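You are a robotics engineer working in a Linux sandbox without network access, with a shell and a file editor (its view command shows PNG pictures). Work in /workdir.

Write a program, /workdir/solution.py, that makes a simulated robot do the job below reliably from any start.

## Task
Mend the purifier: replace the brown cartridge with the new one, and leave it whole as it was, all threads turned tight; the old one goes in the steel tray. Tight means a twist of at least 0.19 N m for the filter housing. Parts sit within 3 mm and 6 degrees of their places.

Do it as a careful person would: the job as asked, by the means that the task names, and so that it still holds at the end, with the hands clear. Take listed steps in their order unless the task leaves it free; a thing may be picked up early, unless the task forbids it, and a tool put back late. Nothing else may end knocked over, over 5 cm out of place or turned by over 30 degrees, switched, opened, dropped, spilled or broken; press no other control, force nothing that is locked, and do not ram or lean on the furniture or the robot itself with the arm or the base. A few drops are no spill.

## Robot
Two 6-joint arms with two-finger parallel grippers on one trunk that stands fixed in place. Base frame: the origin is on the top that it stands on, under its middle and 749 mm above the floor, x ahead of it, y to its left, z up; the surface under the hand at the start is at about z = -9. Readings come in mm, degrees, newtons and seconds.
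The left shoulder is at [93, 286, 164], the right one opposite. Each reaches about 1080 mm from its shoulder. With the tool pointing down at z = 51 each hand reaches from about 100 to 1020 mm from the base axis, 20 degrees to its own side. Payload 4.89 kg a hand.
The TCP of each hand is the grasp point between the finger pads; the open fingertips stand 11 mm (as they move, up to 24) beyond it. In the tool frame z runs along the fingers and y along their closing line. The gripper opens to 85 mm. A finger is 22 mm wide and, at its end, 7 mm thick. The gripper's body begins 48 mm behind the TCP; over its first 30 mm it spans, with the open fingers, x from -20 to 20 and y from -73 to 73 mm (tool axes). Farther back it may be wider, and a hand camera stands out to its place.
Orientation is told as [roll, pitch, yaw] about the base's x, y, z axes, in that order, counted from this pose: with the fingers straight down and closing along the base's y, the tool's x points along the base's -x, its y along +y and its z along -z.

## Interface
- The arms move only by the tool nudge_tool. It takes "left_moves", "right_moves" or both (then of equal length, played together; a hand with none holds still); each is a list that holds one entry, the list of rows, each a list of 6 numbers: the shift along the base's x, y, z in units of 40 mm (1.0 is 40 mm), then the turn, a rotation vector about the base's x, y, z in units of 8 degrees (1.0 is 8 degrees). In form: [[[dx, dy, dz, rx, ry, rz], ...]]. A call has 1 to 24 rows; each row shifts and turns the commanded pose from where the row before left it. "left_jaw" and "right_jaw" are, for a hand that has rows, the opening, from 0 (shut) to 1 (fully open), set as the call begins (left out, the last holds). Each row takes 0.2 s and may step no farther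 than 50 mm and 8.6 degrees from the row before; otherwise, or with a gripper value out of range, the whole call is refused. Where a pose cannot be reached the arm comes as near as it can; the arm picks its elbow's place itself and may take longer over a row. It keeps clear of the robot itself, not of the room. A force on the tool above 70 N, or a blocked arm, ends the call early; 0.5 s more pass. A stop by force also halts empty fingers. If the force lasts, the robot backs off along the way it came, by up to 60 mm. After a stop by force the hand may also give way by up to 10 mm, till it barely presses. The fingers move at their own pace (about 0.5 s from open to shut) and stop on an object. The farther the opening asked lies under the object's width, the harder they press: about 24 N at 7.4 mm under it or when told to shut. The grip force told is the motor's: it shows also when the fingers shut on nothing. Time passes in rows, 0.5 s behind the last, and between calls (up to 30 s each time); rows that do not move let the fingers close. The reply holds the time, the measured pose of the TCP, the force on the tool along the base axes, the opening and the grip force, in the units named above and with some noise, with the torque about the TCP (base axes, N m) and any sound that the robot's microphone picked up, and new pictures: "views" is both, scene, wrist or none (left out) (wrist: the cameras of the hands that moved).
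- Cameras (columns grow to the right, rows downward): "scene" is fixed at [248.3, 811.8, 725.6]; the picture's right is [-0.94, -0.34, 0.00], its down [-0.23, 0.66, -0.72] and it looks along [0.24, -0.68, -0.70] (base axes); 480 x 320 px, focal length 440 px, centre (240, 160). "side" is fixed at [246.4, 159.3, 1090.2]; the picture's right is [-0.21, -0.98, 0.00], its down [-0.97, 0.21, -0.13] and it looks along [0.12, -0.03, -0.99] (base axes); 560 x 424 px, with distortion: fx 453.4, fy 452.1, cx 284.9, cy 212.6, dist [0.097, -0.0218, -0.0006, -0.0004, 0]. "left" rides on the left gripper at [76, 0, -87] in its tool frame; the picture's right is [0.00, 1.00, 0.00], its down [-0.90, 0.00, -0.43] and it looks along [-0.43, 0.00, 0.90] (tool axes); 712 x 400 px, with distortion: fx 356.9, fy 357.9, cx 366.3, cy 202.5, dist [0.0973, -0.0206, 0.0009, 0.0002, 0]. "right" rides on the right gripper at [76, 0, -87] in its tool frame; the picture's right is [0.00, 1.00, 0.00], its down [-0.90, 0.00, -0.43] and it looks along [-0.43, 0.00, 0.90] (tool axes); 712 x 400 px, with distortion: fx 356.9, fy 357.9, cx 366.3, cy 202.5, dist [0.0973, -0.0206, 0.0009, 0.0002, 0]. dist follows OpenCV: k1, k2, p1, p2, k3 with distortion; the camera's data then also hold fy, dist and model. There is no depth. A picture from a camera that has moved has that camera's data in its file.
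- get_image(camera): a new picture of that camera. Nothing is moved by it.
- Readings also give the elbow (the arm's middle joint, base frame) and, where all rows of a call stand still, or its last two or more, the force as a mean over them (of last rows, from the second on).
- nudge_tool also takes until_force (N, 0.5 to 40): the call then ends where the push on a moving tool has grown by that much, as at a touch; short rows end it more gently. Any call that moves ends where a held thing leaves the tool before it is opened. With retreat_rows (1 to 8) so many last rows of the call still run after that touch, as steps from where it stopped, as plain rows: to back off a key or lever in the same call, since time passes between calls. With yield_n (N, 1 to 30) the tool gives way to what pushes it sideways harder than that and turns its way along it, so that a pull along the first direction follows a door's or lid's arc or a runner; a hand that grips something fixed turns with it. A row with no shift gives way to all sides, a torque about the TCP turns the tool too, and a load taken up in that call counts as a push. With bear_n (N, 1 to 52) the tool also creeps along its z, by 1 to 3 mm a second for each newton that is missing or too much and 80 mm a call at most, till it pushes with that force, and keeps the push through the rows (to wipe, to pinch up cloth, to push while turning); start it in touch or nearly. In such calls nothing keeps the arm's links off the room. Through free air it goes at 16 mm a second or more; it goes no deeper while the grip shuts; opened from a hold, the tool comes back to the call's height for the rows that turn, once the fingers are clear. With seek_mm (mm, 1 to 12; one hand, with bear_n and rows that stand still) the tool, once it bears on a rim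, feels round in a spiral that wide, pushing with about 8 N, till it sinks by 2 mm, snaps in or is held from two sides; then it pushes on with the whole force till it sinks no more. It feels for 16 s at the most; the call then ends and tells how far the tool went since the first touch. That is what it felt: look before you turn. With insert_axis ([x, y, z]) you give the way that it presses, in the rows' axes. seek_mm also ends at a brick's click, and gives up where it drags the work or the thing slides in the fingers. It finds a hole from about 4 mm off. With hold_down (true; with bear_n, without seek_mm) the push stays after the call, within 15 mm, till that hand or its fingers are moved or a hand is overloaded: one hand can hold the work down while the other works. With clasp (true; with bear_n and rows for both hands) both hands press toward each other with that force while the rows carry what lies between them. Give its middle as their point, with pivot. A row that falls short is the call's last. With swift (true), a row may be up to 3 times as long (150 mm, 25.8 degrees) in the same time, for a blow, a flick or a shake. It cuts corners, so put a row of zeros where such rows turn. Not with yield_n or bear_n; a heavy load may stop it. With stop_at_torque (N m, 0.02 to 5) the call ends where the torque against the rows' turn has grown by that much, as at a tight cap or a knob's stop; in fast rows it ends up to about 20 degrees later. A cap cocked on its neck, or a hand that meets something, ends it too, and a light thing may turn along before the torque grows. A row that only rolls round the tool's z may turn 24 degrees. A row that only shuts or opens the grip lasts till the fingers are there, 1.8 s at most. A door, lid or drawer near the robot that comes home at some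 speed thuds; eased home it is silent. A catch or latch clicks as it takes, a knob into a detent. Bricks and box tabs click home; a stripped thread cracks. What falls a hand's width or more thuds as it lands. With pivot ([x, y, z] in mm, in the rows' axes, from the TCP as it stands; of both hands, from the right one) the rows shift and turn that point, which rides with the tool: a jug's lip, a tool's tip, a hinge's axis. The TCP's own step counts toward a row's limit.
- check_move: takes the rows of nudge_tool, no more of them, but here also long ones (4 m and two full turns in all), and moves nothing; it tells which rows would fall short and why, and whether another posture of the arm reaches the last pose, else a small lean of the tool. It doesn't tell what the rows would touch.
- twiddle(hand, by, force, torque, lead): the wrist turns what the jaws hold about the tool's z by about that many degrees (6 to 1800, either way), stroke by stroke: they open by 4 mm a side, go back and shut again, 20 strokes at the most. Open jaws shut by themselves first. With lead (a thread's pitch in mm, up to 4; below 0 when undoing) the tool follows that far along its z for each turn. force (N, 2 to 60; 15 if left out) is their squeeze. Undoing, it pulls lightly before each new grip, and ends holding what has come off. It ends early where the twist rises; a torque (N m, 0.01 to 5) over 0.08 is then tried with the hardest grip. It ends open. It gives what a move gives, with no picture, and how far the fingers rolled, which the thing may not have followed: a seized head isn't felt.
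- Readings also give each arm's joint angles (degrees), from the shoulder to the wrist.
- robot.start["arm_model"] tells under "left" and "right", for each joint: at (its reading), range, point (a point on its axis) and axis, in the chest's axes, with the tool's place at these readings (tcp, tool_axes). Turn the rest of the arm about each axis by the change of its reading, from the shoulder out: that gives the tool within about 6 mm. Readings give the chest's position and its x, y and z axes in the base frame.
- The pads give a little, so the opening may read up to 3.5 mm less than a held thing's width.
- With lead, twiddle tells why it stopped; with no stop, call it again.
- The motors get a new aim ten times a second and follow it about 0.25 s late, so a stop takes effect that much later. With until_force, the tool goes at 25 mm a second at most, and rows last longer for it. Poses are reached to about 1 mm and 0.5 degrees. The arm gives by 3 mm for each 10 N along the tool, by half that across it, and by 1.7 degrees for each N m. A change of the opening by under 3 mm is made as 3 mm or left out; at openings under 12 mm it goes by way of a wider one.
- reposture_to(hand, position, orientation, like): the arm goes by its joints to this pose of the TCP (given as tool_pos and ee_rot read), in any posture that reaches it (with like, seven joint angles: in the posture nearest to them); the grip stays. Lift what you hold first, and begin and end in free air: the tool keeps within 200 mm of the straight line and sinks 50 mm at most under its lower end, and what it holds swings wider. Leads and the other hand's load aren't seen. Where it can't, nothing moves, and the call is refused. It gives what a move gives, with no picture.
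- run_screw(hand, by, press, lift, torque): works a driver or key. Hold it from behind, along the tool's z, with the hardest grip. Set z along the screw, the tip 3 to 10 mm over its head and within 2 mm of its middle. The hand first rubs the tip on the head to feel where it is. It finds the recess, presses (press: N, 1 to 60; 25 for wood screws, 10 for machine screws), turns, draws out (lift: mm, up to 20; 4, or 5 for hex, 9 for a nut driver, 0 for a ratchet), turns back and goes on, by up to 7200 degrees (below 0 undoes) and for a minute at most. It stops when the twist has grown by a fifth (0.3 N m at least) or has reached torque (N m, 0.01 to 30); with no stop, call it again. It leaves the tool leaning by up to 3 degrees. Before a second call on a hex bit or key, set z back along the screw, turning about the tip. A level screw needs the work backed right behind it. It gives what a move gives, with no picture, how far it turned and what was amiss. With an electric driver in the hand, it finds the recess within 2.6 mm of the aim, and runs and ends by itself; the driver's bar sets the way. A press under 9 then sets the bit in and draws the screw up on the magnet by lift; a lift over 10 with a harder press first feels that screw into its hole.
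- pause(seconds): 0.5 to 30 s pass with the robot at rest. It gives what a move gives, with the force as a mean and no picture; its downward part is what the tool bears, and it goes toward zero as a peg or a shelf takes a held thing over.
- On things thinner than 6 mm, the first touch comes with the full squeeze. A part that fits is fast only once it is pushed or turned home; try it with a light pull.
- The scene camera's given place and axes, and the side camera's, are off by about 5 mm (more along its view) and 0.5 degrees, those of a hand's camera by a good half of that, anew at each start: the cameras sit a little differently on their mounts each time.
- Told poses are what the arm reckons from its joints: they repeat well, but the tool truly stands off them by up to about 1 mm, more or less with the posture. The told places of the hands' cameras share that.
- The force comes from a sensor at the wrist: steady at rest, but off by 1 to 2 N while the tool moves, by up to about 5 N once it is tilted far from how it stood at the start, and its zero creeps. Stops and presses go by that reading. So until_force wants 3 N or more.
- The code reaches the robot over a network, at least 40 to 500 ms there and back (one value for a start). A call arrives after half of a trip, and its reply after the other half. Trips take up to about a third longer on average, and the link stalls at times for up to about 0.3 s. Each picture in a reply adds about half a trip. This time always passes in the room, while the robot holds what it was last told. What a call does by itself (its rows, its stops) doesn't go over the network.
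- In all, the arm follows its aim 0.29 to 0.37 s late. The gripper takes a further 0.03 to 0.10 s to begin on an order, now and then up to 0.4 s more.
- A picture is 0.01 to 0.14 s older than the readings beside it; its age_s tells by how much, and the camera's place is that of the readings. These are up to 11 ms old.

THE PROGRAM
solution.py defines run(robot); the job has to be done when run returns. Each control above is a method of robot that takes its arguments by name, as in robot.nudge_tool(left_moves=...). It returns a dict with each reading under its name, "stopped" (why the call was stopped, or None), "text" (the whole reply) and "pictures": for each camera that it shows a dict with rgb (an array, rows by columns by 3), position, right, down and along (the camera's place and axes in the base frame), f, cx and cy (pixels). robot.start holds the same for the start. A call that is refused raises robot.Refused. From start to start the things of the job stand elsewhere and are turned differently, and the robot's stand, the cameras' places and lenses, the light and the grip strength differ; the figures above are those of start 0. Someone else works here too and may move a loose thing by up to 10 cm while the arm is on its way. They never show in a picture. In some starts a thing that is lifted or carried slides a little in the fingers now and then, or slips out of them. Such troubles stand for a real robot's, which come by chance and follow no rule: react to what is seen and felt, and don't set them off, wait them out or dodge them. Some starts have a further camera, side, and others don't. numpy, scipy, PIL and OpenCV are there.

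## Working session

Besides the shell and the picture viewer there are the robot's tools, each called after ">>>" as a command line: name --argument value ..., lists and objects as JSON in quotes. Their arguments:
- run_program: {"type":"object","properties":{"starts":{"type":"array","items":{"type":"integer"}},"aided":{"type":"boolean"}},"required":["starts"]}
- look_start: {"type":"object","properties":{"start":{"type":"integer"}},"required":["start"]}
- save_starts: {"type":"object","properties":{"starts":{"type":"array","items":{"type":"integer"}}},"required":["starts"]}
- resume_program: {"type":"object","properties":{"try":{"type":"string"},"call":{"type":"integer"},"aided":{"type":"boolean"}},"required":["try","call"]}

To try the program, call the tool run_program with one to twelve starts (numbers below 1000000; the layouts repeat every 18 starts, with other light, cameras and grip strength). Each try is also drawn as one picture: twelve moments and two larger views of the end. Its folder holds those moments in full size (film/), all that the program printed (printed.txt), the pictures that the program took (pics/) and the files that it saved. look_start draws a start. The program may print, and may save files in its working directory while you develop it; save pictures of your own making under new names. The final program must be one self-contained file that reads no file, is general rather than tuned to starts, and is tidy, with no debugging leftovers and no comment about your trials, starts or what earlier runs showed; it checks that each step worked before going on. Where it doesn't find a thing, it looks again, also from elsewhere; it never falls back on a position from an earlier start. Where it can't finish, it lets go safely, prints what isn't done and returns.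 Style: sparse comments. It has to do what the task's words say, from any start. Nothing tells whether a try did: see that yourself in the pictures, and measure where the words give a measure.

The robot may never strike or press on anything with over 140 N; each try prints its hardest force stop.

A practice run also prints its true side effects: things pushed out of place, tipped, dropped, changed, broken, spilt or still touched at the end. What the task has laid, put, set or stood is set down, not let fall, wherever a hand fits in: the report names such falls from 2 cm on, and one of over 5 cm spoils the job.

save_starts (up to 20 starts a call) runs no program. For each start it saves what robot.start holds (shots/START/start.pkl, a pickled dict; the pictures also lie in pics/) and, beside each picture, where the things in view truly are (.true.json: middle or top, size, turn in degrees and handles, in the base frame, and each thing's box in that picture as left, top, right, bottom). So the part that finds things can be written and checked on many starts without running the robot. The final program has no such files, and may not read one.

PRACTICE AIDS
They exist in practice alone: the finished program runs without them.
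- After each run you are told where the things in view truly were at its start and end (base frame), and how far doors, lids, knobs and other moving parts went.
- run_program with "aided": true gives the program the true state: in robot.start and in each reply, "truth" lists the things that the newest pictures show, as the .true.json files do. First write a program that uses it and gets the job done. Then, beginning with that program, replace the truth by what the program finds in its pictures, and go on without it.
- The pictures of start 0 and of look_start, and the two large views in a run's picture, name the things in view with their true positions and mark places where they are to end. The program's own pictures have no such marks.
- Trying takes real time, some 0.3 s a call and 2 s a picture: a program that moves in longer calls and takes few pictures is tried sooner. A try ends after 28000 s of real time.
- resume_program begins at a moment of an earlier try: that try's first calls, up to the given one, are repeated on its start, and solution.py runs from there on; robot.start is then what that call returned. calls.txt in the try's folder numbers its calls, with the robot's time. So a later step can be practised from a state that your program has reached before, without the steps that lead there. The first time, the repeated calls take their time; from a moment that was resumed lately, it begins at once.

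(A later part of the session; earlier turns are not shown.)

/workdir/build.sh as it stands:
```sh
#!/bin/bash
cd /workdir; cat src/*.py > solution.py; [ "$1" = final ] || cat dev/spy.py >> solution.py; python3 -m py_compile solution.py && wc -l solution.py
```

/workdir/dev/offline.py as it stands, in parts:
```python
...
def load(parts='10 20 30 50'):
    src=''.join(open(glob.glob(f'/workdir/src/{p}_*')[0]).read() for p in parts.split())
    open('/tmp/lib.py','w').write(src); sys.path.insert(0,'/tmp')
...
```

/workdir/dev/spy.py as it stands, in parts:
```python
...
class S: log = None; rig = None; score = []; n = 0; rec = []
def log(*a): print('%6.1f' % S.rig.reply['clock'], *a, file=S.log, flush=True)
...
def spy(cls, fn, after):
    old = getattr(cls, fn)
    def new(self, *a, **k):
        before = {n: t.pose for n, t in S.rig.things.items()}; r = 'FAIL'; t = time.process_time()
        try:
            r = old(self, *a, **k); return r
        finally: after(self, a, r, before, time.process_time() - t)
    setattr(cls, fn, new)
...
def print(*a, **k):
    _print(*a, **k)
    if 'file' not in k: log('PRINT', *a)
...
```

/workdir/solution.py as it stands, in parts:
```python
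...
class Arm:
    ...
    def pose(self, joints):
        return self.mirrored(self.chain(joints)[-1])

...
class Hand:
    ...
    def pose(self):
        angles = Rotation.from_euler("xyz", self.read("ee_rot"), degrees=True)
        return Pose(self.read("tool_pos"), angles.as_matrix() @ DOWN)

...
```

>>> run_program --starts '[8010,8011,8012,8013,8014,8015,8016,8017,8018,8021,8023,8025]'

```text
start 8010: the program ran to its end; ended at 1051 s after 402 calls; force stops 0; side effects: none; picture: runs/060_start8010/film.png
truly, at the start (base frame, mm): purifier base middle [337.0, 112.0, 90.0], turned -135.0 degrees; new cartridge middle [382.0, 400.0, 51.0], turned 5.0 degrees; carbon block middle [322.0, 98.0, 82.0], turned -135.0 degrees; guard cage middle [390.0, 165.0, 86.0], turned -135.0 degrees; guard cage middle [322.0, 98.0, 86.0], turned -135.0 degrees; locking bar middle [356.0, 131.0, 161.0], turned -135.0 degrees; filter housing middle [390.0, 165.0, 96.0], turned -135.0 degrees; filter housing middle [322.0, 98.0, 96.0], turned -135.0 degrees; brown cartridge middle [390.0, 165.0, 82.0], turned -135.0 degrees; scrap top [281.0, -192.0, 1.0], turned -83.0 degrees; purifier leaflet middle [586.0, 60.0, 130.0], turned -103.0 degrees; peg stand middle [398.0, 379.0, 10.0], turned -130.0 degrees
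truly, at the end (base frame, mm): purifier base middle [336.0, 112.0, 90.0], turned -135.0 degrees; new cartridge middle [390.0, 165.0, 82.0], turned -126.0 degrees; carbon block middle [322.0, 98.0, 82.0], turned -135.0 degrees; guard cage middle [390.0, 165.0, 86.0], turned -134.0 degrees; guard cage middle [322.0, 98.0, 86.0], turned -135.0 degrees; locking bar middle [356.0, 131.0, 161.0], turned -135.0 degrees; filter housing middle [390.0, 165.0, 96.0], turned 71.0 degrees; filter housing middle [322.0, 98.0, 96.0], turned -135.0 degrees; brown cartridge middle [280.0, -192.0, 43.0], turned -119.0 degrees; scrap top [281.0, -192.0, 1.0], turned -83.0 degrees; peg stand middle [399.0, 381.0, 10.0], turned -129.0 degrees
Trying to take the locking bar off: stopped in row 5 (left hand): the held thing left the tool; the commanded pose is now the measured one
Trying to unscrew the housing: the housing does not come free
Trying to unscrew the housing: the housing does not come free
Trying to put the locking bar back: the bar cannot be reached: the fingers met something
Trying to put the locking bar back: the bar cannot be reached: the fingers met something
Trying to put the locking bar back: the bar is not in the fingers
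The cartridge is replaced and the purifier is closed.

start 8011: the program ran to its end; ended at 650 s after 286 calls; force stops 0; side effects: none; picture: runs/060_start8011/film.png
truly, at the start (base frame, mm): purifier base middle [236.0, 114.0, 87.0], turned -90.0 degrees; new cartridge middle [298.0, 413.0, 12.0], turned 128.0 degrees; carbon block middle [236.0, 94.0, 79.0], turned -90.0 degrees; guard cage middle [235.0, 189.0, 83.0], turned -90.0 degrees; guard cage middle [236.0, 94.0, 83.0], turned -90.0 degrees; locking bar middle [236.0, 142.0, 157.0], turned -90.0 degrees; filter housing middle [235.0, 189.0, 92.0], turned -90.0 degrees; filter housing middle [236.0, 94.0, 92.0], turned -90.0 degrees; brown cartridge middle [235.0, 189.0, 79.0], turned -90.0 degrees; scrap top [312.0, -238.0, -2.0], turned -78.0 degrees; purifier leaflet middle [493.0, 6.0, 126.0], turned -80.0 degrees
truly, at the end (base frame, mm): purifier base middle [235.0, 115.0, 87.0], turned -90.0 degrees; new cartridge middle [235.0, 190.0, 79.0], turned 45.0 degrees; carbon block middle [235.0, 95.0, 79.0], turned -90.0 degrees; guard cage middle [236.0, 190.0, 83.0], turned -92.0 degrees; guard cage middle [235.0, 95.0, 83.0], turned -90.0 degrees; locking bar middle [235.0, 143.0, 157.0], turned -90.0 degrees; filter housing middle [235.0, 190.0, 92.0], turned -4.0 degrees; filter housing middle [235.0, 95.0, 92.0], turned -90.0 degrees; brown cartridge middle [313.0, -240.0, 39.0], turned -89.0 degrees; scrap top [312.0, -238.0, -2.0], turned -78.0 degrees
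The cartridge is replaced and the purifier is closed.

start 8012: the program ran to its end; ended at 617 s after 255 calls; force stops 0; side effects: none; picture: runs/060_start8012/film.png
truly, at the start (base frame, mm): purifier base middle [271.0, 115.0, 85.0], turned -55.0 degrees; new cartridge middle [371.0, 389.0, 46.0], turned 109.0 degrees; carbon block middle [282.0, 98.0, 78.0], turned -55.0 degrees; guard cage middle [227.0, 176.0, 82.0], turned -55.0 degrees; guard cage middle [282.0, 98.0, 82.0], turned -55.0 degrees; locking bar middle [255.0, 137.0, 156.0], turned -55.0 degrees; filter housing middle [227.0, 176.0, 91.0], turned -55.0 degrees; filter housing middle [282.0, 98.0, 91.0], turned -55.0 degrees; brown cartridge middle [227.0, 176.0, 78.0], turned -55.0 degrees; scrap top [347.0, -154.0, -3.0], turned -66.0 degrees; purifier leaflet middle [571.0, 52.0, 125.0], turned -95.0 degrees; peg stand middle [336.0, 398.0, 6.0], turned -76.0 degrees; steel tray middle [347.0, -154.0, 13.0], turned -66.0 degrees
truly, at the end (base frame, mm): purifier base middle [270.0, 115.0, 85.0], turned -54.0 degrees; new cartridge middle [226.0, 176.0, 78.0], turned 54.0 degrees; carbon block middle [281.0, 99.0, 78.0], turned -54.0 degrees; guard cage middle [227.0, 176.0, 82.0], turned -54.0 degrees; guard cage middle [281.0, 99.0, 82.0], turned -54.0 degrees; locking bar middle [254.0, 138.0, 156.0], turned -55.0 degrees; filter housing middle [226.0, 176.0, 91.0], turned -7.0 degrees; filter housing middle [281.0, 99.0, 91.0], turned -54.0 degrees; brown cartridge middle [347.0, -155.0, 38.0], turned -90.0 degrees; scrap top [347.0, -154.0, -3.0], turned -66.0 degrees; peg stand middle [336.0, 398.0, 6.0], turned -76.0 degrees
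The cartridge is replaced and the purifier is closed.

start 8013: the program ran to its end; ended at 688 s after 333 calls; force stops 0; side effects: none; picture: runs/060_start8013/film.png
truly, at the start (base frame, mm): purifier base middle [279.0, 186.0, 86.0], turned -99.0 degrees; new cartridge middle [358.0, 367.0, 12.0], turned 42.0 degrees; carbon block middle [276.0, 166.0, 78.0], turned -99.0 degrees; guard cage middle [290.0, 260.0, 82.0], turned -99.0 degrees; guard cage middle [276.0, 166.0, 82.0], turned -99.0 degrees; locking bar middle [283.0, 213.0, 157.0], turned -99.0 degrees; filter housing middle [290.0, 260.0, 91.0], turned -99.0 degrees; filter housing middle [276.0, 166.0, 91.0], turned -99.0 degrees; brown cartridge middle [290.0, 260.0, 78.0], turned -99.0 degrees; scrap top [398.0, -145.0, -3.0], turned -119.0 degrees; steel tray middle [398.0, -145.0, 13.0], turned -119.0 degrees; small red t-shirt middle [42.0, 841.0, 32.0], its own corners (two of the hem, then the upper outer ends) [[-3.0, 829.0, 0.0], [39.0, 829.0, -2.0], [98.0, 777.0, -2.0], [8.0, 939.0, -2.0]], the middle of its top edge [93.0, 863.0, 4.0], 20% lying open
truly, at the end (base frame, mm): purifier base middle [279.0, 186.0, 86.0], turned -99.0 degrees; new cartridge middle [290.0, 260.0, 78.0], turned 62.0 degrees; carbon block middle [276.0, 166.0, 78.0], turned -99.0 degrees; guard cage middle [290.0, 259.0, 82.0], turned -106.0 degrees; guard cage middle [276.0, 166.0, 82.0], turned -99.0 degrees; locking bar middle [283.0, 213.0, 157.0], turned -98.0 degrees; filter housing middle [291.0, 260.0, 91.0], turned 7.0 degrees; filter housing middle [276.0, 166.0, 91.0], turned -99.0 degrees; brown cartridge middle [398.0, -146.0, 39.0], turned -96.0 degrees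; scrap top [398.0, -145.0, -3.0], turned -119.0 degrees; purifier leaflet middle [569.0, 184.0, 126.0], turned -79.0 degrees; peg stand middle [286.0, 474.0, 6.0], turned -108.0 degrees
The cartridge is replaced and the purifier is closed.

start 8014: the program ran to its end; ended at 630 s after 282 calls; force stops 0; side effects: none; picture: runs/060_start8014/film.png
truly, at the start (base frame, mm): purifier base middle [318.0, 13.0, 90.0], turned -115.0 degrees; new cartridge middle [268.0, 454.0, 17.0], turned -18.0 degrees; carbon block middle [309.0, -5.0, 83.0], turned -115.0 degrees; guard cage middle [349.0, 81.0, 87.0], turned -115.0 degrees; guard cage middle [309.0, -5.0, 87.0], turned -115.0 degrees; locking bar middle [329.0, 38.0, 161.0], turned -115.0 degrees; filter housing middle [349.0, 81.0, 96.0], turned -115.0 degrees; filter housing middle [309.0, -5.0, 96.0], turned -115.0 degrees; brown cartridge middle [349.0, 81.0, 83.0], turned -115.0 degrees; scrap top [251.0, -293.0, 2.0], turned -119.0 degrees; purifier leaflet middle [553.0, -55.0, 130.0], turned -86.0 degrees; steel tray middle [251.0, -293.0, 18.0], turned -119.0 degrees; peg stand middle [356.0, 292.0, 11.0], turned -114.0 degrees
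truly, at the end (base frame, mm): purifier base middle [318.0, 14.0, 90.0], turned -115.0 degrees; new cartridge middle [349.0, 83.0, 83.0], turned -156.0 degrees; carbon block middle [309.0, -4.0, 83.0], turned -115.0 degrees; guard cage middle [349.0, 83.0, 87.0], turned -115.0 degrees; guard cage middle [309.0, -4.0, 87.0], turned -115.0 degrees; locking bar middle [330.0, 40.0, 161.0], turned -115.0 degrees; filter housing middle [349.0, 82.0, 96.0], turned -120.0 degrees; filter housing middle [309.0, -4.0, 96.0], turned -115.0 degrees; brown cartridge middle [269.0, -303.0, 43.0], turned 150.0 degrees; scrap top [251.0, -293.0, 2.0], turned -119.0 degrees; peg stand middle [356.0, 292.0, 11.0], turned -114.0 degrees
The cartridge is replaced and the purifier is closed.

start 8015: the program ran to its end; ended at 659 s after 286 calls; force stops 0; side effects: none; picture: runs/060_start8015/film.png
truly, at the start (base frame, mm): purifier base middle [254.0, 82.0, 85.0], turned -89.0 degrees; new cartridge middle [358.0, 315.0, 45.0], turned 160.0 degrees; carbon block middle [254.0, 62.0, 77.0], turned -89.0 degrees; guard cage middle [252.0, 157.0, 81.0], turned -89.0 degrees; guard cage middle [254.0, 62.0, 81.0], turned -89.0 degrees; locking bar middle [253.0, 109.0, 156.0], turned -89.0 degrees; filter housing middle [252.0, 157.0, 90.0], turned -89.0 degrees; filter housing middle [254.0, 62.0, 90.0], turned -89.0 degrees; brown cartridge middle [252.0, 157.0, 77.0], turned -89.0 degrees; scrap top [217.0, -210.0, -4.0], turned -74.0 degrees; purifier leaflet middle [543.0, 48.0, 124.0], turned -114.0 degrees; peg stand middle [388.0, 351.0, 5.0], turned -86.0 degrees; steel tray middle [217.0, -210.0, 12.0], turned -74.0 degrees
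truly, at the end (base frame, mm): purifier base middle [253.0, 82.0, 85.0], turned -89.0 degrees; new cartridge middle [251.0, 158.0, 77.0], turned 101.0 degrees; carbon block middle [253.0, 62.0, 77.0], turned -89.0 degrees; guard cage middle [251.0, 157.0, 81.0], turned -88.0 degrees; guard cage middle [253.0, 62.0, 81.0], turned -89.0 degrees; locking bar middle [252.0, 110.0, 156.0], turned -89.0 degrees; filter housing middle [251.0, 157.0, 90.0], turned -69.0 degrees; filter housing middle [253.0, 62.0, 90.0], turned -89.0 degrees; brown cartridge middle [230.0, -173.0, 37.0], turned -147.0 degrees; scrap top [217.0, -210.0, -4.0], turned -74.0 degrees; peg stand middle [388.0, 351.0, 5.0], turned -86.0 degrees
The cartridge is replaced and the purifier is closed.

start 8016: the program ran to its end; ended at 536 s after 212 calls; force stops 0; side effects: none; picture: runs/060_start8016/film.png
truly, at the start (base frame, mm): purifier base middle [271.0, 19.0, 88.0], turned -102.0 degrees; new cartridge middle [198.0, 248.0, 14.0], turned 131.0 degrees; carbon block middle [267.0, 0.0, 80.0], turned -102.0 degrees; guard cage middle [288.0, 92.0, 84.0], turned -102.0 degrees; guard cage middle [267.0, 0.0, 84.0], turned -102.0 degrees; locking bar middle [277.0, 46.0, 159.0], turned -102.0 degrees; filter housing middle [288.0, 92.0, 93.0], turned -102.0 degrees; filter housing middle [267.0, 0.0, 93.0], turned -102.0 degrees; brown cartridge middle [288.0, 92.0, 80.0], turned -102.0 degrees; scrap top [174.0, -256.0, -1.0], turned -118.0 degrees; purifier leaflet middle [480.0, -138.0, 128.0], turned -87.0 degrees; peg stand middle [309.0, 315.0, 8.0], turned -112.0 degrees
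truly, at the end (base frame, mm): 
Trying to put the brown cartridge in the tray: the old did not meet the ground where it should
Trying to put the brown cartridge in the tray: the old did not meet the ground where it should
Trying to put the brown cartridge in the tray: the old did not meet the ground where it should
Not done: put the brown cartridge in the tray, put the new cartridge in, put the cage back, press the stopper home, screw the housing tight, put the locking bar back, take the hands away

start 8017: the program ran to its end; ended at 676 s after 290 calls; force stops 0; side effects: none; picture: runs/060_start8017/film.png
truly, at the start (base frame, mm): purifier base middle [251.0, 51.0, 83.0], turned -69.0 degrees; new cartridge middle [217.0, 412.0, 44.0], turned -21.0 degrees; carbon block middle [258.0, 33.0, 75.0], turned -69.0 degrees; guard cage middle [224.0, 121.0, 79.0], turned -69.0 degrees; guard cage middle [258.0, 33.0, 79.0], turned -69.0 degrees; locking bar middle [241.0, 77.0, 154.0], turned -69.0 degrees; filter housing middle [224.0, 121.0, 89.0], turned -69.0 degrees; filter housing middle [258.0, 33.0, 89.0], turned -69.0 degrees; brown cartridge middle [224.0, 121.0, 75.0], turned -69.0 degrees; scrap top [256.0, -213.0, -6.0], turned -42.0 degrees; purifier leaflet middle [492.0, 202.0, 123.0], turned -76.0 degrees
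truly, at the end (base frame, mm): purifier base middle [250.0, 51.0, 83.0], turned -69.0 degrees; new cartridge middle [223.0, 121.0, 75.0], turned 92.0 degrees; carbon block middle [258.0, 33.0, 75.0], turned -69.0 degrees; guard cage middle [222.0, 121.0, 79.0], turned -69.0 degrees; guard cage middle [258.0, 33.0, 79.0], turned -69.0 degrees; locking bar middle [241.0, 76.0, 154.0], turned -69.0 degrees; filter housing middle [223.0, 121.0, 89.0], turned 17.0 degrees; filter housing middle [258.0, 33.0, 89.0], turned -69.0 degrees; brown cartridge middle [271.0, -198.0, 36.0], turned -150.0 degrees; scrap top [256.0, -213.0, -6.0], turned -42.0 degrees; purifier leaflet middle [494.0, 203.0, 123.0], turned -76.0 degrees
Trying to screw the housing tight: stopped in row 5 (left hand): the held thing left the tool; the commanded pose is now the measured one
The cartridge is replaced and the purifier is closed.

start 8018: the program ran to its end; ended at 744 s after 302 calls; force stops 0; side effects: none; picture: runs/060_start8018/film.png
truly, at the start (base frame, mm): purifier base middle [347.0, 151.0, 90.0], turned -139.0 degrees; new cartridge middle [534.0, 291.0, 16.0], turned -108.0 degrees; carbon block middle [332.0, 138.0, 82.0], turned -139.0 degrees; guard cage middle [404.0, 200.0, 86.0], turned -139.0 degrees; guard cage middle [332.0, 138.0, 86.0], turned -139.0 degrees; locking bar middle [368.0, 169.0, 161.0], turned -139.0 degrees; filter housing middle [404.0, 200.0, 96.0], turned -139.0 degrees; filter housing middle [332.0, 138.0, 96.0], turned -139.0 degrees; brown cartridge middle [404.0, 200.0, 82.0], turned -139.0 degrees; scrap top [250.0, -223.0, 1.0], turned -69.0 degrees; purifier leaflet middle [558.0, -8.0, 130.0], turned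 -106.0 degrees; peg stand middle [449.0, 346.0, 10.0], turned -109.0 degrees
truly, at the end (base frame, mm): purifier base middle [347.0, 151.0, 90.0], turned -139.0 degrees; new cartridge middle [404.0, 201.0, 82.0], turned -154.0 degrees; carbon block middle [332.0, 138.0, 82.0], turned -139.0 degrees; guard cage middle [404.0, 200.0, 86.0], turned -139.0 degrees; guard cage middle [332.0, 138.0, 86.0], turned -139.0 degrees; locking bar middle [368.0, 169.0, 161.0], turned -139.0 degrees; filter housing middle [403.0, 200.0, 96.0], turned -57.0 degrees; filter housing middle [332.0, 138.0, 96.0], turned -139.0 degrees; brown cartridge middle [271.0, -216.0, 43.0], turned -150.0 degrees; scrap top [250.0, -223.0, 1.0], turned -69.0 degrees; peg stand middle [449.0, 346.0, 10.0], turned -109.0 degrees
Trying to put the locking bar back: the bar is not where it was
The cartridge is replaced and the purifier is closed.

start 8021: the program ran to its end; ended at 727 s after 312 calls; force stops 0; side effects: none; picture: runs/060_start8021/film.png
truly, at the start (base frame, mm): purifier base middle [216.0, 108.0, 89.0], turned -127.0 degrees; new cartridge middle [381.0, 482.0, 15.0], turned -33.0 degrees; carbon block middle [204.0, 92.0, 81.0], turned -127.0 degrees; guard cage middle [261.0, 168.0, 85.0], turned -127.0 degrees; guard cage middle [204.0, 92.0, 85.0], turned -127.0 degrees; locking bar middle [232.0, 130.0, 160.0], turned -127.0 degrees; filter housing middle [261.0, 168.0, 94.0], turned -127.0 degrees; filter housing middle [204.0, 92.0, 94.0], turned -127.0 degrees; brown cartridge middle [261.0, 168.0, 81.0], turned -127.0 degrees; scrap top [278.0, -211.0, 0.0], turned -99.0 degrees; purifier leaflet middle [513.0, 44.0, 129.0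], turned -85.0 degrees; peg stand middle [288.0, 405.0, 9.0], turned -121.0 degrees; steel tray middle [278.0, -211.0, 16.0], turned -99.0 degrees
truly, at the end (base frame, mm): purifier base middle [216.0, 109.0, 89.0], turned -126.0 degrees; new cartridge middle [260.0, 170.0, 81.0], turned -103.0 degrees; carbon block middle [204.0, 93.0, 81.0], turned -126.0 degrees; guard cage middle [260.0, 169.0, 85.0], turned -126.0 degrees; guard cage middle [204.0, 93.0, 85.0], turned -126.0 degrees; locking bar middle [232.0, 131.0, 160.0], turned -127.0 degrees; filter housing middle [260.0, 169.0, 94.0], turned 46.0 degrees; filter housing middle [204.0, 93.0, 94.0], turned -126.0 degrees; brown cartridge middle [278.0, -212.0, 42.0], turned -149.0 degrees; scrap top [278.0, -211.0, 0.0], turned -99.0 degrees; peg stand middle [288.0, 405.0, 9.0], turned -121.0 degrees
The cartridge is replaced and the purifier is closed.

start 8023: the program ran to its end; ended at 604 s after 250 calls; force stops 0; side effects: none; picture: runs/060_start8023/film.png
truly, at the start (base frame, mm): purifier base middle [218.0, -23.0, 85.0], turned -137.0 degrees; new cartridge middle [383.0, 255.0, 46.0], turned -110.0 degrees; carbon block middle [203.0, -36.0, 77.0], turned -137.0 degrees; guard cage middle [273.0, 28.0, 81.0], turned -137.0 degrees; guard cage middle [203.0, -36.0, 81.0], turned -137.0 degrees; locking bar middle [238.0, -4.0, 156.0], turned -137.0 degrees; filter housing middle [273.0, 28.0, 90.0], turned -137.0 degrees; filter housing middle [203.0, -36.0, 90.0], turned -137.0 degrees; brown cartridge middle [273.0, 28.0, 77.0], turned -137.0 degrees; scrap top [245.0, -358.0, -4.0], turned -138.0 degrees; purifier leaflet middle [526.0, -123.0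, 125.0], turned -104.0 degrees; peg stand middle [391.0, 284.0, 5.0], turned -91.0 degrees; steel tray middle [245.0, -358.0, 12.0], turned -138.0 degrees
truly, at the end (base frame, mm): purifier base middle [218.0, -22.0, 85.0], turned -137.0 degrees; new cartridge middle [273.0, 29.0, 77.0], turned 143.0 degrees; carbon block middle [203.0, -36.0, 77.0], turned -137.0 degrees; guard cage middle [274.0, 29.0, 81.0], turned -137.0 degrees; guard cage middle [203.0, -36.0, 81.0], turned -137.0 degrees; locking bar middle [239.0, -4.0, 156.0], turned -137.0 degrees; filter housing middle [273.0, 29.0, 90.0], turned -23.0 degrees; filter housing middle [203.0, -36.0, 90.0], turned -137.0 degrees; brown cartridge middle [269.0, -338.0, 38.0], turned 179.0 degrees; scrap top [245.0, -358.0, -4.0], turned -138.0 degrees; peg stand middle [391.0, 284.0, 5.0], turned -91.0 degrees; purifier leaflet middle [526.0, -123.0, 125.0], turned -104.0 degrees
The cartridge is replaced and the purifier is closed.

start 8025: the program ran to its end; ended at 623 s after 254 calls; force stops 0; side effects: none; picture: runs/060_start8025/film.png
truly, at the start (base frame, mm): purifier base middle [297.0, 32.0, 91.0], turned -151.0 degrees; new cartridge middle [403.0, 270.0, 52.0], turned -4.0 degrees; carbon block middle [279.0, 23.0, 84.0], turned -151.0 degrees; guard cage middle [362.0, 69.0, 88.0], turned -151.0 degrees; guard cage middle [279.0, 23.0, 88.0], turned -151.0 degrees; locking bar middle [321.0, 46.0, 162.0], turned -151.0 degrees; filter housing middle [362.0, 69.0, 97.0], turned -151.0 degrees; filter housing middle [279.0, 23.0, 97.0], turned -151.0 degrees; brown cartridge middle [362.0, 69.0, 84.0], turned -151.0 degrees; scrap top [184.0, -267.0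, 3.0], turned -69.0 degrees; peg stand middle [440.0, 259.0, 12.0], turned -78.0 degrees; purifier leaflet middle [549.0, -43.0, 131.0], turned -104.0 degrees; steel tray middle [184.0, -267.0, 19.0], turned -69.0 degrees
truly, at the end (base frame, mm): purifier base middle [297.0, 32.0, 91.0], turned -151.0 degrees; new cartridge middle [361.0, 70.0, 84.0], turned -5.0 degrees; carbon block middle [279.0, 23.0, 84.0], turned -151.0 degrees; guard cage middle [362.0, 70.0, 88.0], turned -150.0 degrees; guard cage middle [279.0, 23.0, 88.0], turned -151.0 degrees; locking bar middle [321.0, 46.0, 162.0], turned -151.0 degrees; filter housing middle [362.0, 69.0, 97.0], turned -70.0 degrees; filter housing middle [279.0, 23.0, 97.0], turned -151.0 degrees; brown cartridge middle [193.0, -229.0, 44.0], turned -121.0 degrees; scrap top [184.0, -267.0, 3.0], turned -69.0 degrees; peg stand middle [440.0, 259.0, 12.0], turned -78.0 degrees
The cartridge is replaced and the purifier is closed.
```

View /workdir/runs/060_start8016/film.png

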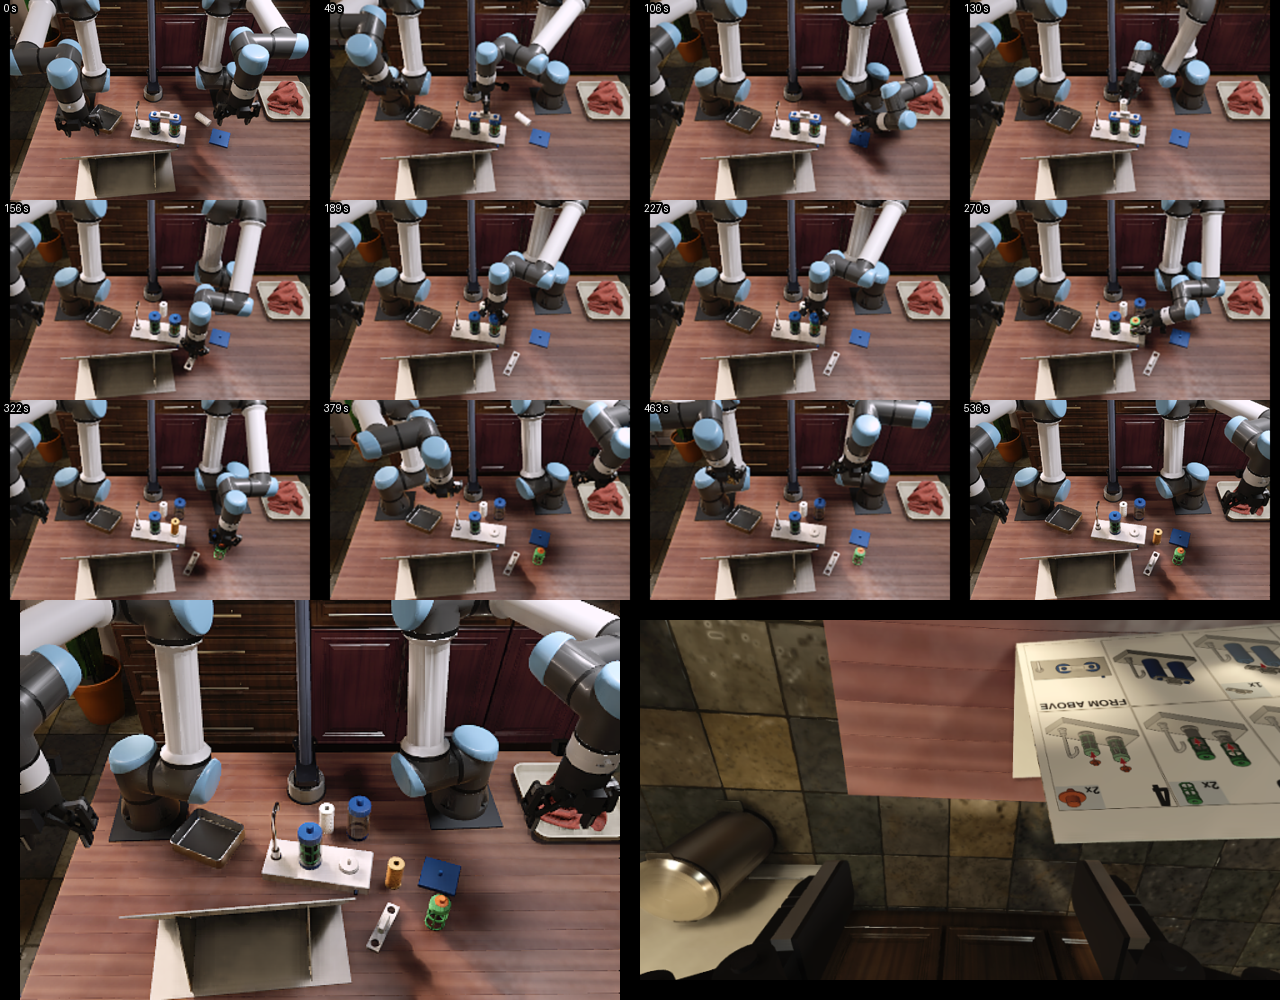

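View /workdir/runs/060_start8010/film.png

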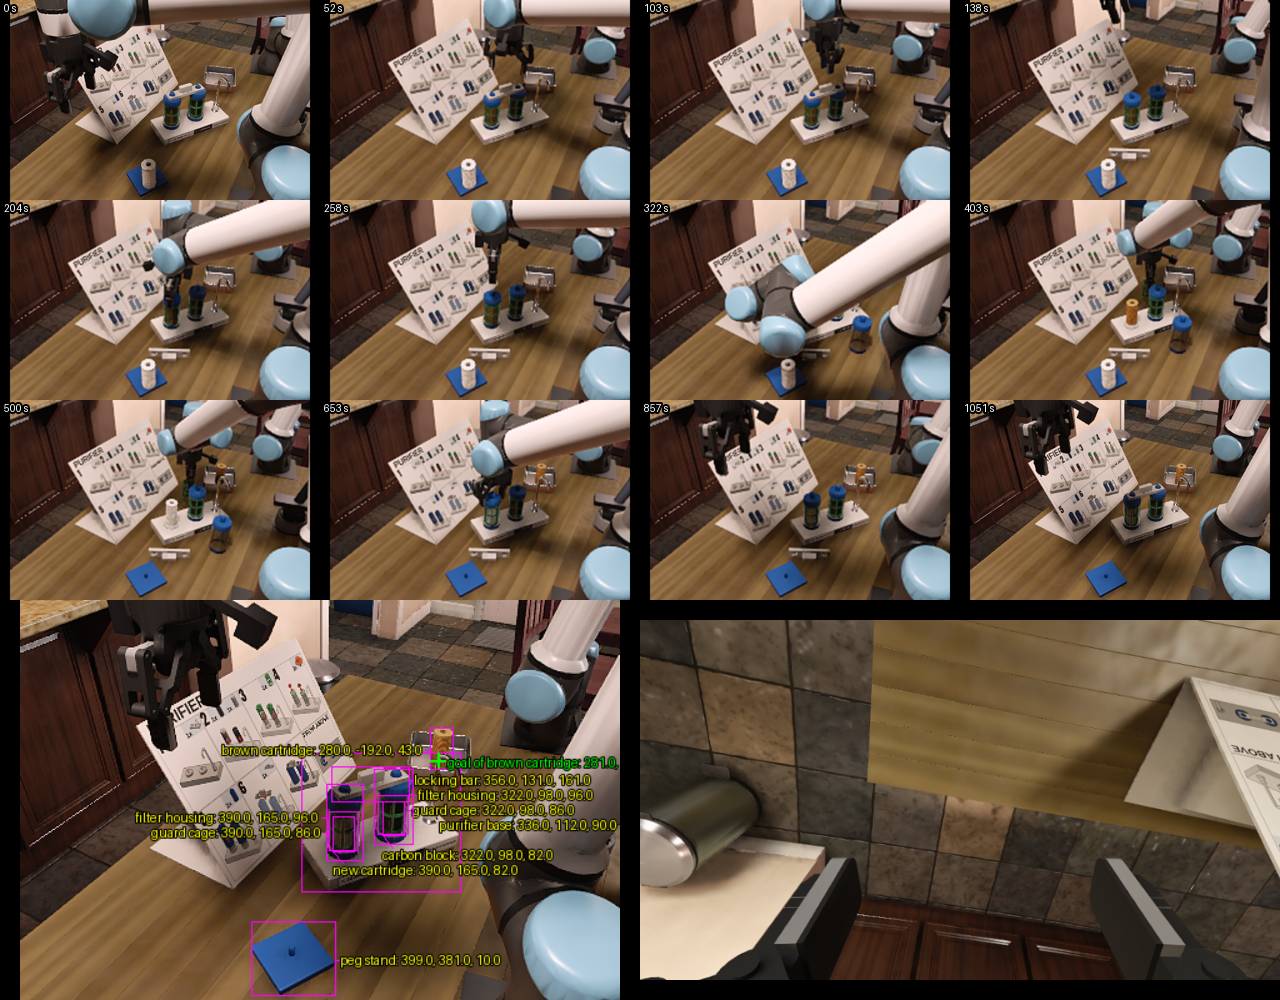

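```bash
cd /workdir && cmp solution.py dev/solution_059.py && python3 - <<'E'
import glob,json
import numpy as np
for r,a in (('8016',-32),):
  for f in sorted(glob.glob(f'runs/060_start{r}/pics/*.json'))[a:]:
    j=json.load(open(f)); print(f.split('/')[-1][:-5],[round(x) for x in j['position']],round(np.degrees(np.arctan2(j['right'][1],j['right'][0]))),end='; ')
E
```

```text
121_left [131, 203, 264] 20; 124_left [333, 263, 130] -15; 132_right [267, 19, 310] 165; 146_left [285, 168, 280] 3; 149_left [285, 169, 210] 2; 155_left [356, 299, 213] 75; 161_left [359, 296, 237] 75; 166_right [316, 226, 224] -12; 169_right [312, 197, 162] -12; 175_right [103, -153, 189] 30; 180_left [498, 399, 509] 90; 182_left [309, 420, 508] 90; 184_right [328, -110, 507] 90; 187_right [307, -310, 507] 90; 189_left [308, 130, 509] 89; 191_right [587, -138, 507] 90; 196_right [351, 166, 168] -120; 201_left [499, 399, 508] 90; 203_left [458, 470, 528] 90; 205_left [308, 419, 508] 90; 208_left [267, 490, 528] 90; 211_right [327, -110, 508] 90; 213_right [287, -40, 527] 90; 215_right [306, -310, 506] 90; 217_right [267, -240, 527] 90; 219_left [308, 129, 508] 90; 222_left [268, 200, 528] 90; 224_right [584, -138, 507] 90; 226_right [544, -68, 527] 90; 231_right [-6, -100, 168] 90; 236_right [265, 292, 165] 30; 243_right [250, 320, 199] 30; 
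```

```bash
cd /workdir && python3 - <<'E'
from PIL import Image
fs=['169_right','175_right','196_right','231_right','236_right','243_right']
W=Image.new('RGB',(1424,1200))
for i,f in enumerate(fs): W.paste(Image.open(f'runs/060_start8016/pics/{f}.png').resize((712,400)),(712*(i%2),400*(i//2)))
W.save('/tmp/f8016.png')
E
awk '$2>335 && $2<375' runs/060_start8016/calls.txt | tr '\n' ';'; cat dev/t_replay.py | head -40; cat dev/rec.py
```

```text
137 335.3 s nudge_tool;138 338.9 s nudge_tool;139 340.0 s nudge_tool;140 345.6 s nudge_tool;141 346.4 s nudge_tool;142 347.4 s nudge_tool;143 350.9 s nudge_tool;144 351.9 s nudge_tool;145 352.9 s nudge_tool;146 353.9 s nudge_tool;147 356.0 s nudge_tool;148 359.7 s nudge_tool;149 360.6 s nudge_tool;150 362.6 s nudge_tool;151 365.6 s nudge_tool;152 367.3 s nudge_tool;153 369.0 s nudge_tool;154 369.9 s nudge_tool;155 371.7 s nudge_tool;156 372.6 s nudge_tool;"replays the first survey of a final-build run from its pics"
from rec import *
import json,time
def pictures(run):
    for f in sorted(glob.glob(f'/workdir/runs/{run}/pics/*.png')):
        b=os.path.basename(f)
        if not b.startswith('000'): yield b[4:-4],int(b[:3]),dict(json.load(open(f[:-4]+'.json')),rgb=cv2.imread(f)[...,::-1].copy())
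CAM=Pose((76,0,-87),Rotation.from_matrix(np.c_[[0,1,0],[-.903,0,-.43],[-.43,0,.903]]).as_matrix())
def replay(run):
    r=Rob(); r.start=dict(pickle.load(open('/workdir/shots/43/start.pkl','rb'))); j=Job(r); it=pictures(run); j.seen=[]
    def look(s,hand):
        name,k,p=next(it); assert name==hand.name,(name,k)
        P=Pose(p['position'],Rotation.from_matrix(np.c_[p['right'],p['down'],p['along']]).as_matrix())*CAM.inverse()
        R=s.rig.reply; R[name+'_tool_pos']=P.p; R[name+'_ee_rot']=Rotation.from_matrix(P.R@DOWN).as_euler('xyz',degrees=True); R[name+'_joint angles']=np.insert(hand.arm.joints(P),2,0); hand.aim=P
        v=View(p,s.mounts[hand],np.r_[hand.body(),hand.other.body()]); j.seen.append(v); return v
    Eyes.look=look; Hand.go=lambda *a,**k:None
    j.eyes.survey(SURVEY_SHIFTS[:1]); return j
if __name__=='__main__':
    bf=LIB.best_fit
    def best(views,group,others,poses,spread,*a,**k):
        r=bf(views,group,others,poses,spread,*a,**k)
        if len(poses)>1 and group[0].name!='fingers': print('  ',group[0].name,len(poses),spread,'%.2f'%r,group[0].pose.p,'tilt %.0f'%group[0].pose.tilt())
        return r
    LIB.best_fit=best
    for run_ in sys.argv[1:]:
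        j=replay(run_); print(run_,{n:(t.centre.round().tolist(),round(t.pose.tilt())) for n,t in j.things.items() if n in('new','stand','tray')})
"helpers to replay the recorded views of a run"
import sys,glob,pickle,os,re
n='lib%d'%os.getpid(); open(f'/tmp/{n}.py','w').write(''.join(open(f).read() for f in sorted(glob.glob('/workdir/src/*.py')))); sys.path.insert(0,'/tmp')
exec(f'from {n} import *'); LIB=sys.modules[n]
from vis import draw,show
np.set_printoptions(precision=1,suppress=True,linewidth=220)
def rec(run,i):
    d=pickle.load(open(f'/workdir/runs/{run}/v%03d.pkl'%i,'rb')); p=dict(d['pic']); p['rgb']=cv2.imdecode(p['rgb'],1)
    v=View(p,Pose(**d['mount']),d['robot']); v.d=d; return v
def nviews(run): return len(glob.glob(f'/workdir/runs/{run}/v*.pkl'))
def surveys(run):
    "index lists of the surveys"
    out=[];last=-5
    for i in range(1,nviews(run)+1):
        d=pickle.load(open(f'/workdir/runs/{run}/v%03d.pkl'%i,'rb'))
        if d['pose']['p'][2]>385:
            if i!=last+1 or (d['hand']=='left' and length(d['pose']['p']-(540,400,400))<4): out.append([])
            out[-1].append(i); last=i
    return out
class Rob:
    class Refused(Exception): pass
    def check_move(s,**k): return dict(text='')
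def job_at(run,i):
    d=pickle.load(open(f'/workdir/runs/{run}/v%03d.pkl'%i,'rb')); r=Rob(); r.start=pickle.load(open('/workdir/shots/43/start.pkl','rb'))
    j=Job(r); j.things.update({k:Thing(k,Pose(**p)) for k,p in d['things'].items()}); j.rig.table=d['table']; j.eyes.lost=set(d['lost']); j.eyes.calibrated=True
    for h in j.rig.hands:
        h.aim=h.rest
    return j
```

View /tmp/f8016.png

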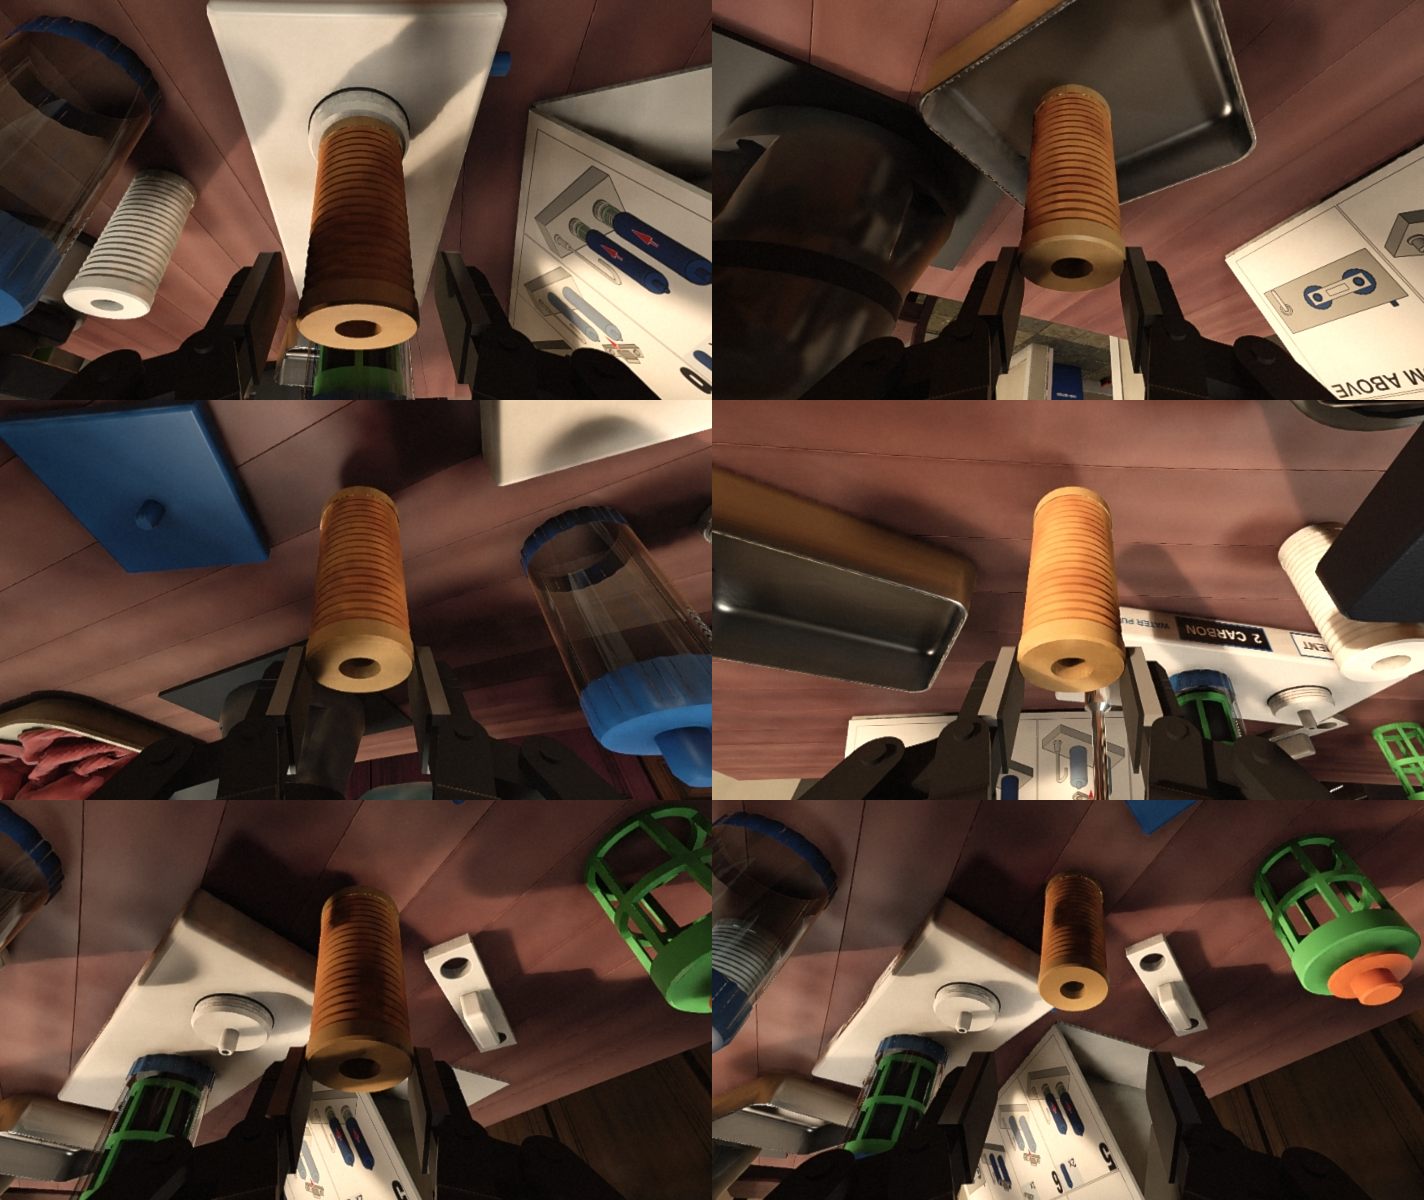

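```bash
cd /workdir && ./build.sh && cat >> solution.py <<'E'
spy(Hand, 'touch', lambda s, a, r, b, t: log('    T', r, s.name, a[1], s.pose.p - a[0].p, S.rig.reply['stopped']))
E
python3 -m py_compile solution.py; awk '$2>355 && $2<372 || $2>408 && $2<440' runs/060_start8016/calls.txt | tr '\n' ';'
```

```text
1647 solution.py
147 356.0 s nudge_tool;148 359.7 s nudge_tool;149 360.6 s nudge_tool;150 362.6 s nudge_tool;151 365.6 s nudge_tool;152 367.3 s nudge_tool;153 369.0 s nudge_tool;154 369.9 s nudge_tool;155 371.7 s nudge_tool;165 417.2 s nudge_tool;166 422.8 s nudge_tool;167 425.1 s nudge_tool;168 426.0 s nudge_tool;169 428.1 s nudge_tool;170 430.4 s nudge_tool;171 431.7 s nudge_tool;172 433.4 s nudge_tool;173 434.3 s nudge_tool;174 435.6 s nudge_tool;175 436.5 s nudge_tool;176 438.3 s nudge_tool;177 439.2 s nudge_tool;
```

>>> run_program --starts '[8016,8010]' --aided true

```text
start 8016: the program ran to its end; ended at 625 s after 286 calls; force stops 0; side effects: none; picture: runs/061_start8016/film.png
truly, at the start (base frame, mm): purifier base middle [271.0, 19.0, 88.0], turned -102.0 degrees; new cartridge middle [198.0, 248.0, 14.0], turned 131.0 degrees; carbon block middle [267.0, 0.0, 80.0], turned -102.0 degrees; guard cage middle [288.0, 92.0, 84.0], turned -102.0 degrees; guard cage middle [267.0, 0.0, 84.0], turned -102.0 degrees; locking bar middle [277.0, 46.0, 159.0], turned -102.0 degrees; filter housing middle [288.0, 92.0, 93.0], turned -102.0 degrees; filter housing middle [267.0, 0.0, 93.0], turned -102.0 degrees; brown cartridge middle [288.0, 92.0, 80.0], turned -102.0 degrees; scrap top [174.0, -256.0, -1.0], turned -118.0 degrees; purifier leaflet middle [480.0, -138.0, 128.0], turned -87.0 degrees; peg stand middle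 [309.0, 315.0, 8.0], turned -112.0 degrees
truly, at the end (base frame, mm): purifier base middle [271.0, 21.0, 88.0], turned -102.0 degrees; new cartridge middle [287.0, 94.0, 80.0], turned 92.0 degrees; carbon block middle [267.0, 1.0, 80.0], turned -103.0 degrees; guard cage middle [288.0, 94.0, 84.0], turned -99.0 degrees; guard cage middle [267.0, 1.0, 84.0], turned -103.0 degrees; locking bar middle [277.0, 48.0, 159.0], turned -103.0 degrees; filter housing middle [287.0, 94.0, 93.0], turned -113.0 degrees; filter housing middle [267.0, 1.0, 93.0], turned -102.0 degrees; brown cartridge middle [193.0, -267.0, 41.0], turned -149.0 degrees; scrap top [174.0, -256.0, -1.0], turned -118.0 degrees; purifier leaflet middle [480.0, -138.0, 128.0], turned -87.0 degrees; peg stand middle [309.0, 315.0, 8.0], turned -112.0 degrees
The cartridge is replaced and the purifier is closed.

start 8010: the program ran to its end; ended at 976 s after 416 calls; force stops 0; side effects: none; picture: runs/061_start8010/film.png
truly, at the start (base frame, mm): purifier base middle [337.0, 112.0, 90.0], turned -135.0 degrees; new cartridge middle [382.0, 400.0, 51.0], turned 5.0 degrees; carbon block middle [322.0, 98.0, 82.0], turned -135.0 degrees; guard cage middle [390.0, 165.0, 86.0], turned -135.0 degrees; guard cage middle [322.0, 98.0, 86.0], turned -135.0 degrees; locking bar middle [356.0, 131.0, 161.0], turned -135.0 degrees; filter housing middle [390.0, 165.0, 96.0], turned -135.0 degrees; filter housing middle [322.0, 98.0, 96.0], turned -135.0 degrees; brown cartridge middle [390.0, 165.0, 82.0], turned -135.0 degrees; scrap top [281.0, -192.0, 1.0], turned -83.0 degrees; purifier leaflet middle [586.0, 60.0, 130.0], turned -103.0 degrees; peg stand middle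 [398.0, 379.0, 10.0], turned -130.0 degrees
truly, at the end (base frame, mm): purifier base middle [336.0, 112.0, 90.0], turned -135.0 degrees; new cartridge middle [390.0, 165.0, 82.0], turned -131.0 degrees; carbon block middle [322.0, 98.0, 82.0], turned -135.0 degrees; guard cage middle [390.0, 165.0, 86.0], turned -130.0 degrees; guard cage middle [322.0, 98.0, 86.0], turned -135.0 degrees; locking bar middle [356.0, 132.0, 161.0], turned -135.0 degrees; filter housing middle [390.0, 165.0, 96.0], turned -82.0 degrees; filter housing middle [322.0, 98.0, 96.0], turned -135.0 degrees; brown cartridge middle [281.0, -192.0, 43.0], turned -114.0 degrees; scrap top [281.0, -192.0, 1.0], turned -83.0 degrees; peg stand middle [398.0, 379.0, 10.0], turned -130.0 degrees
Trying to put the locking bar back: the bar is not where it was
Trying to put the locking bar back: the bar does not go onto its seat
The cartridge is replaced and the purifier is closed.
```

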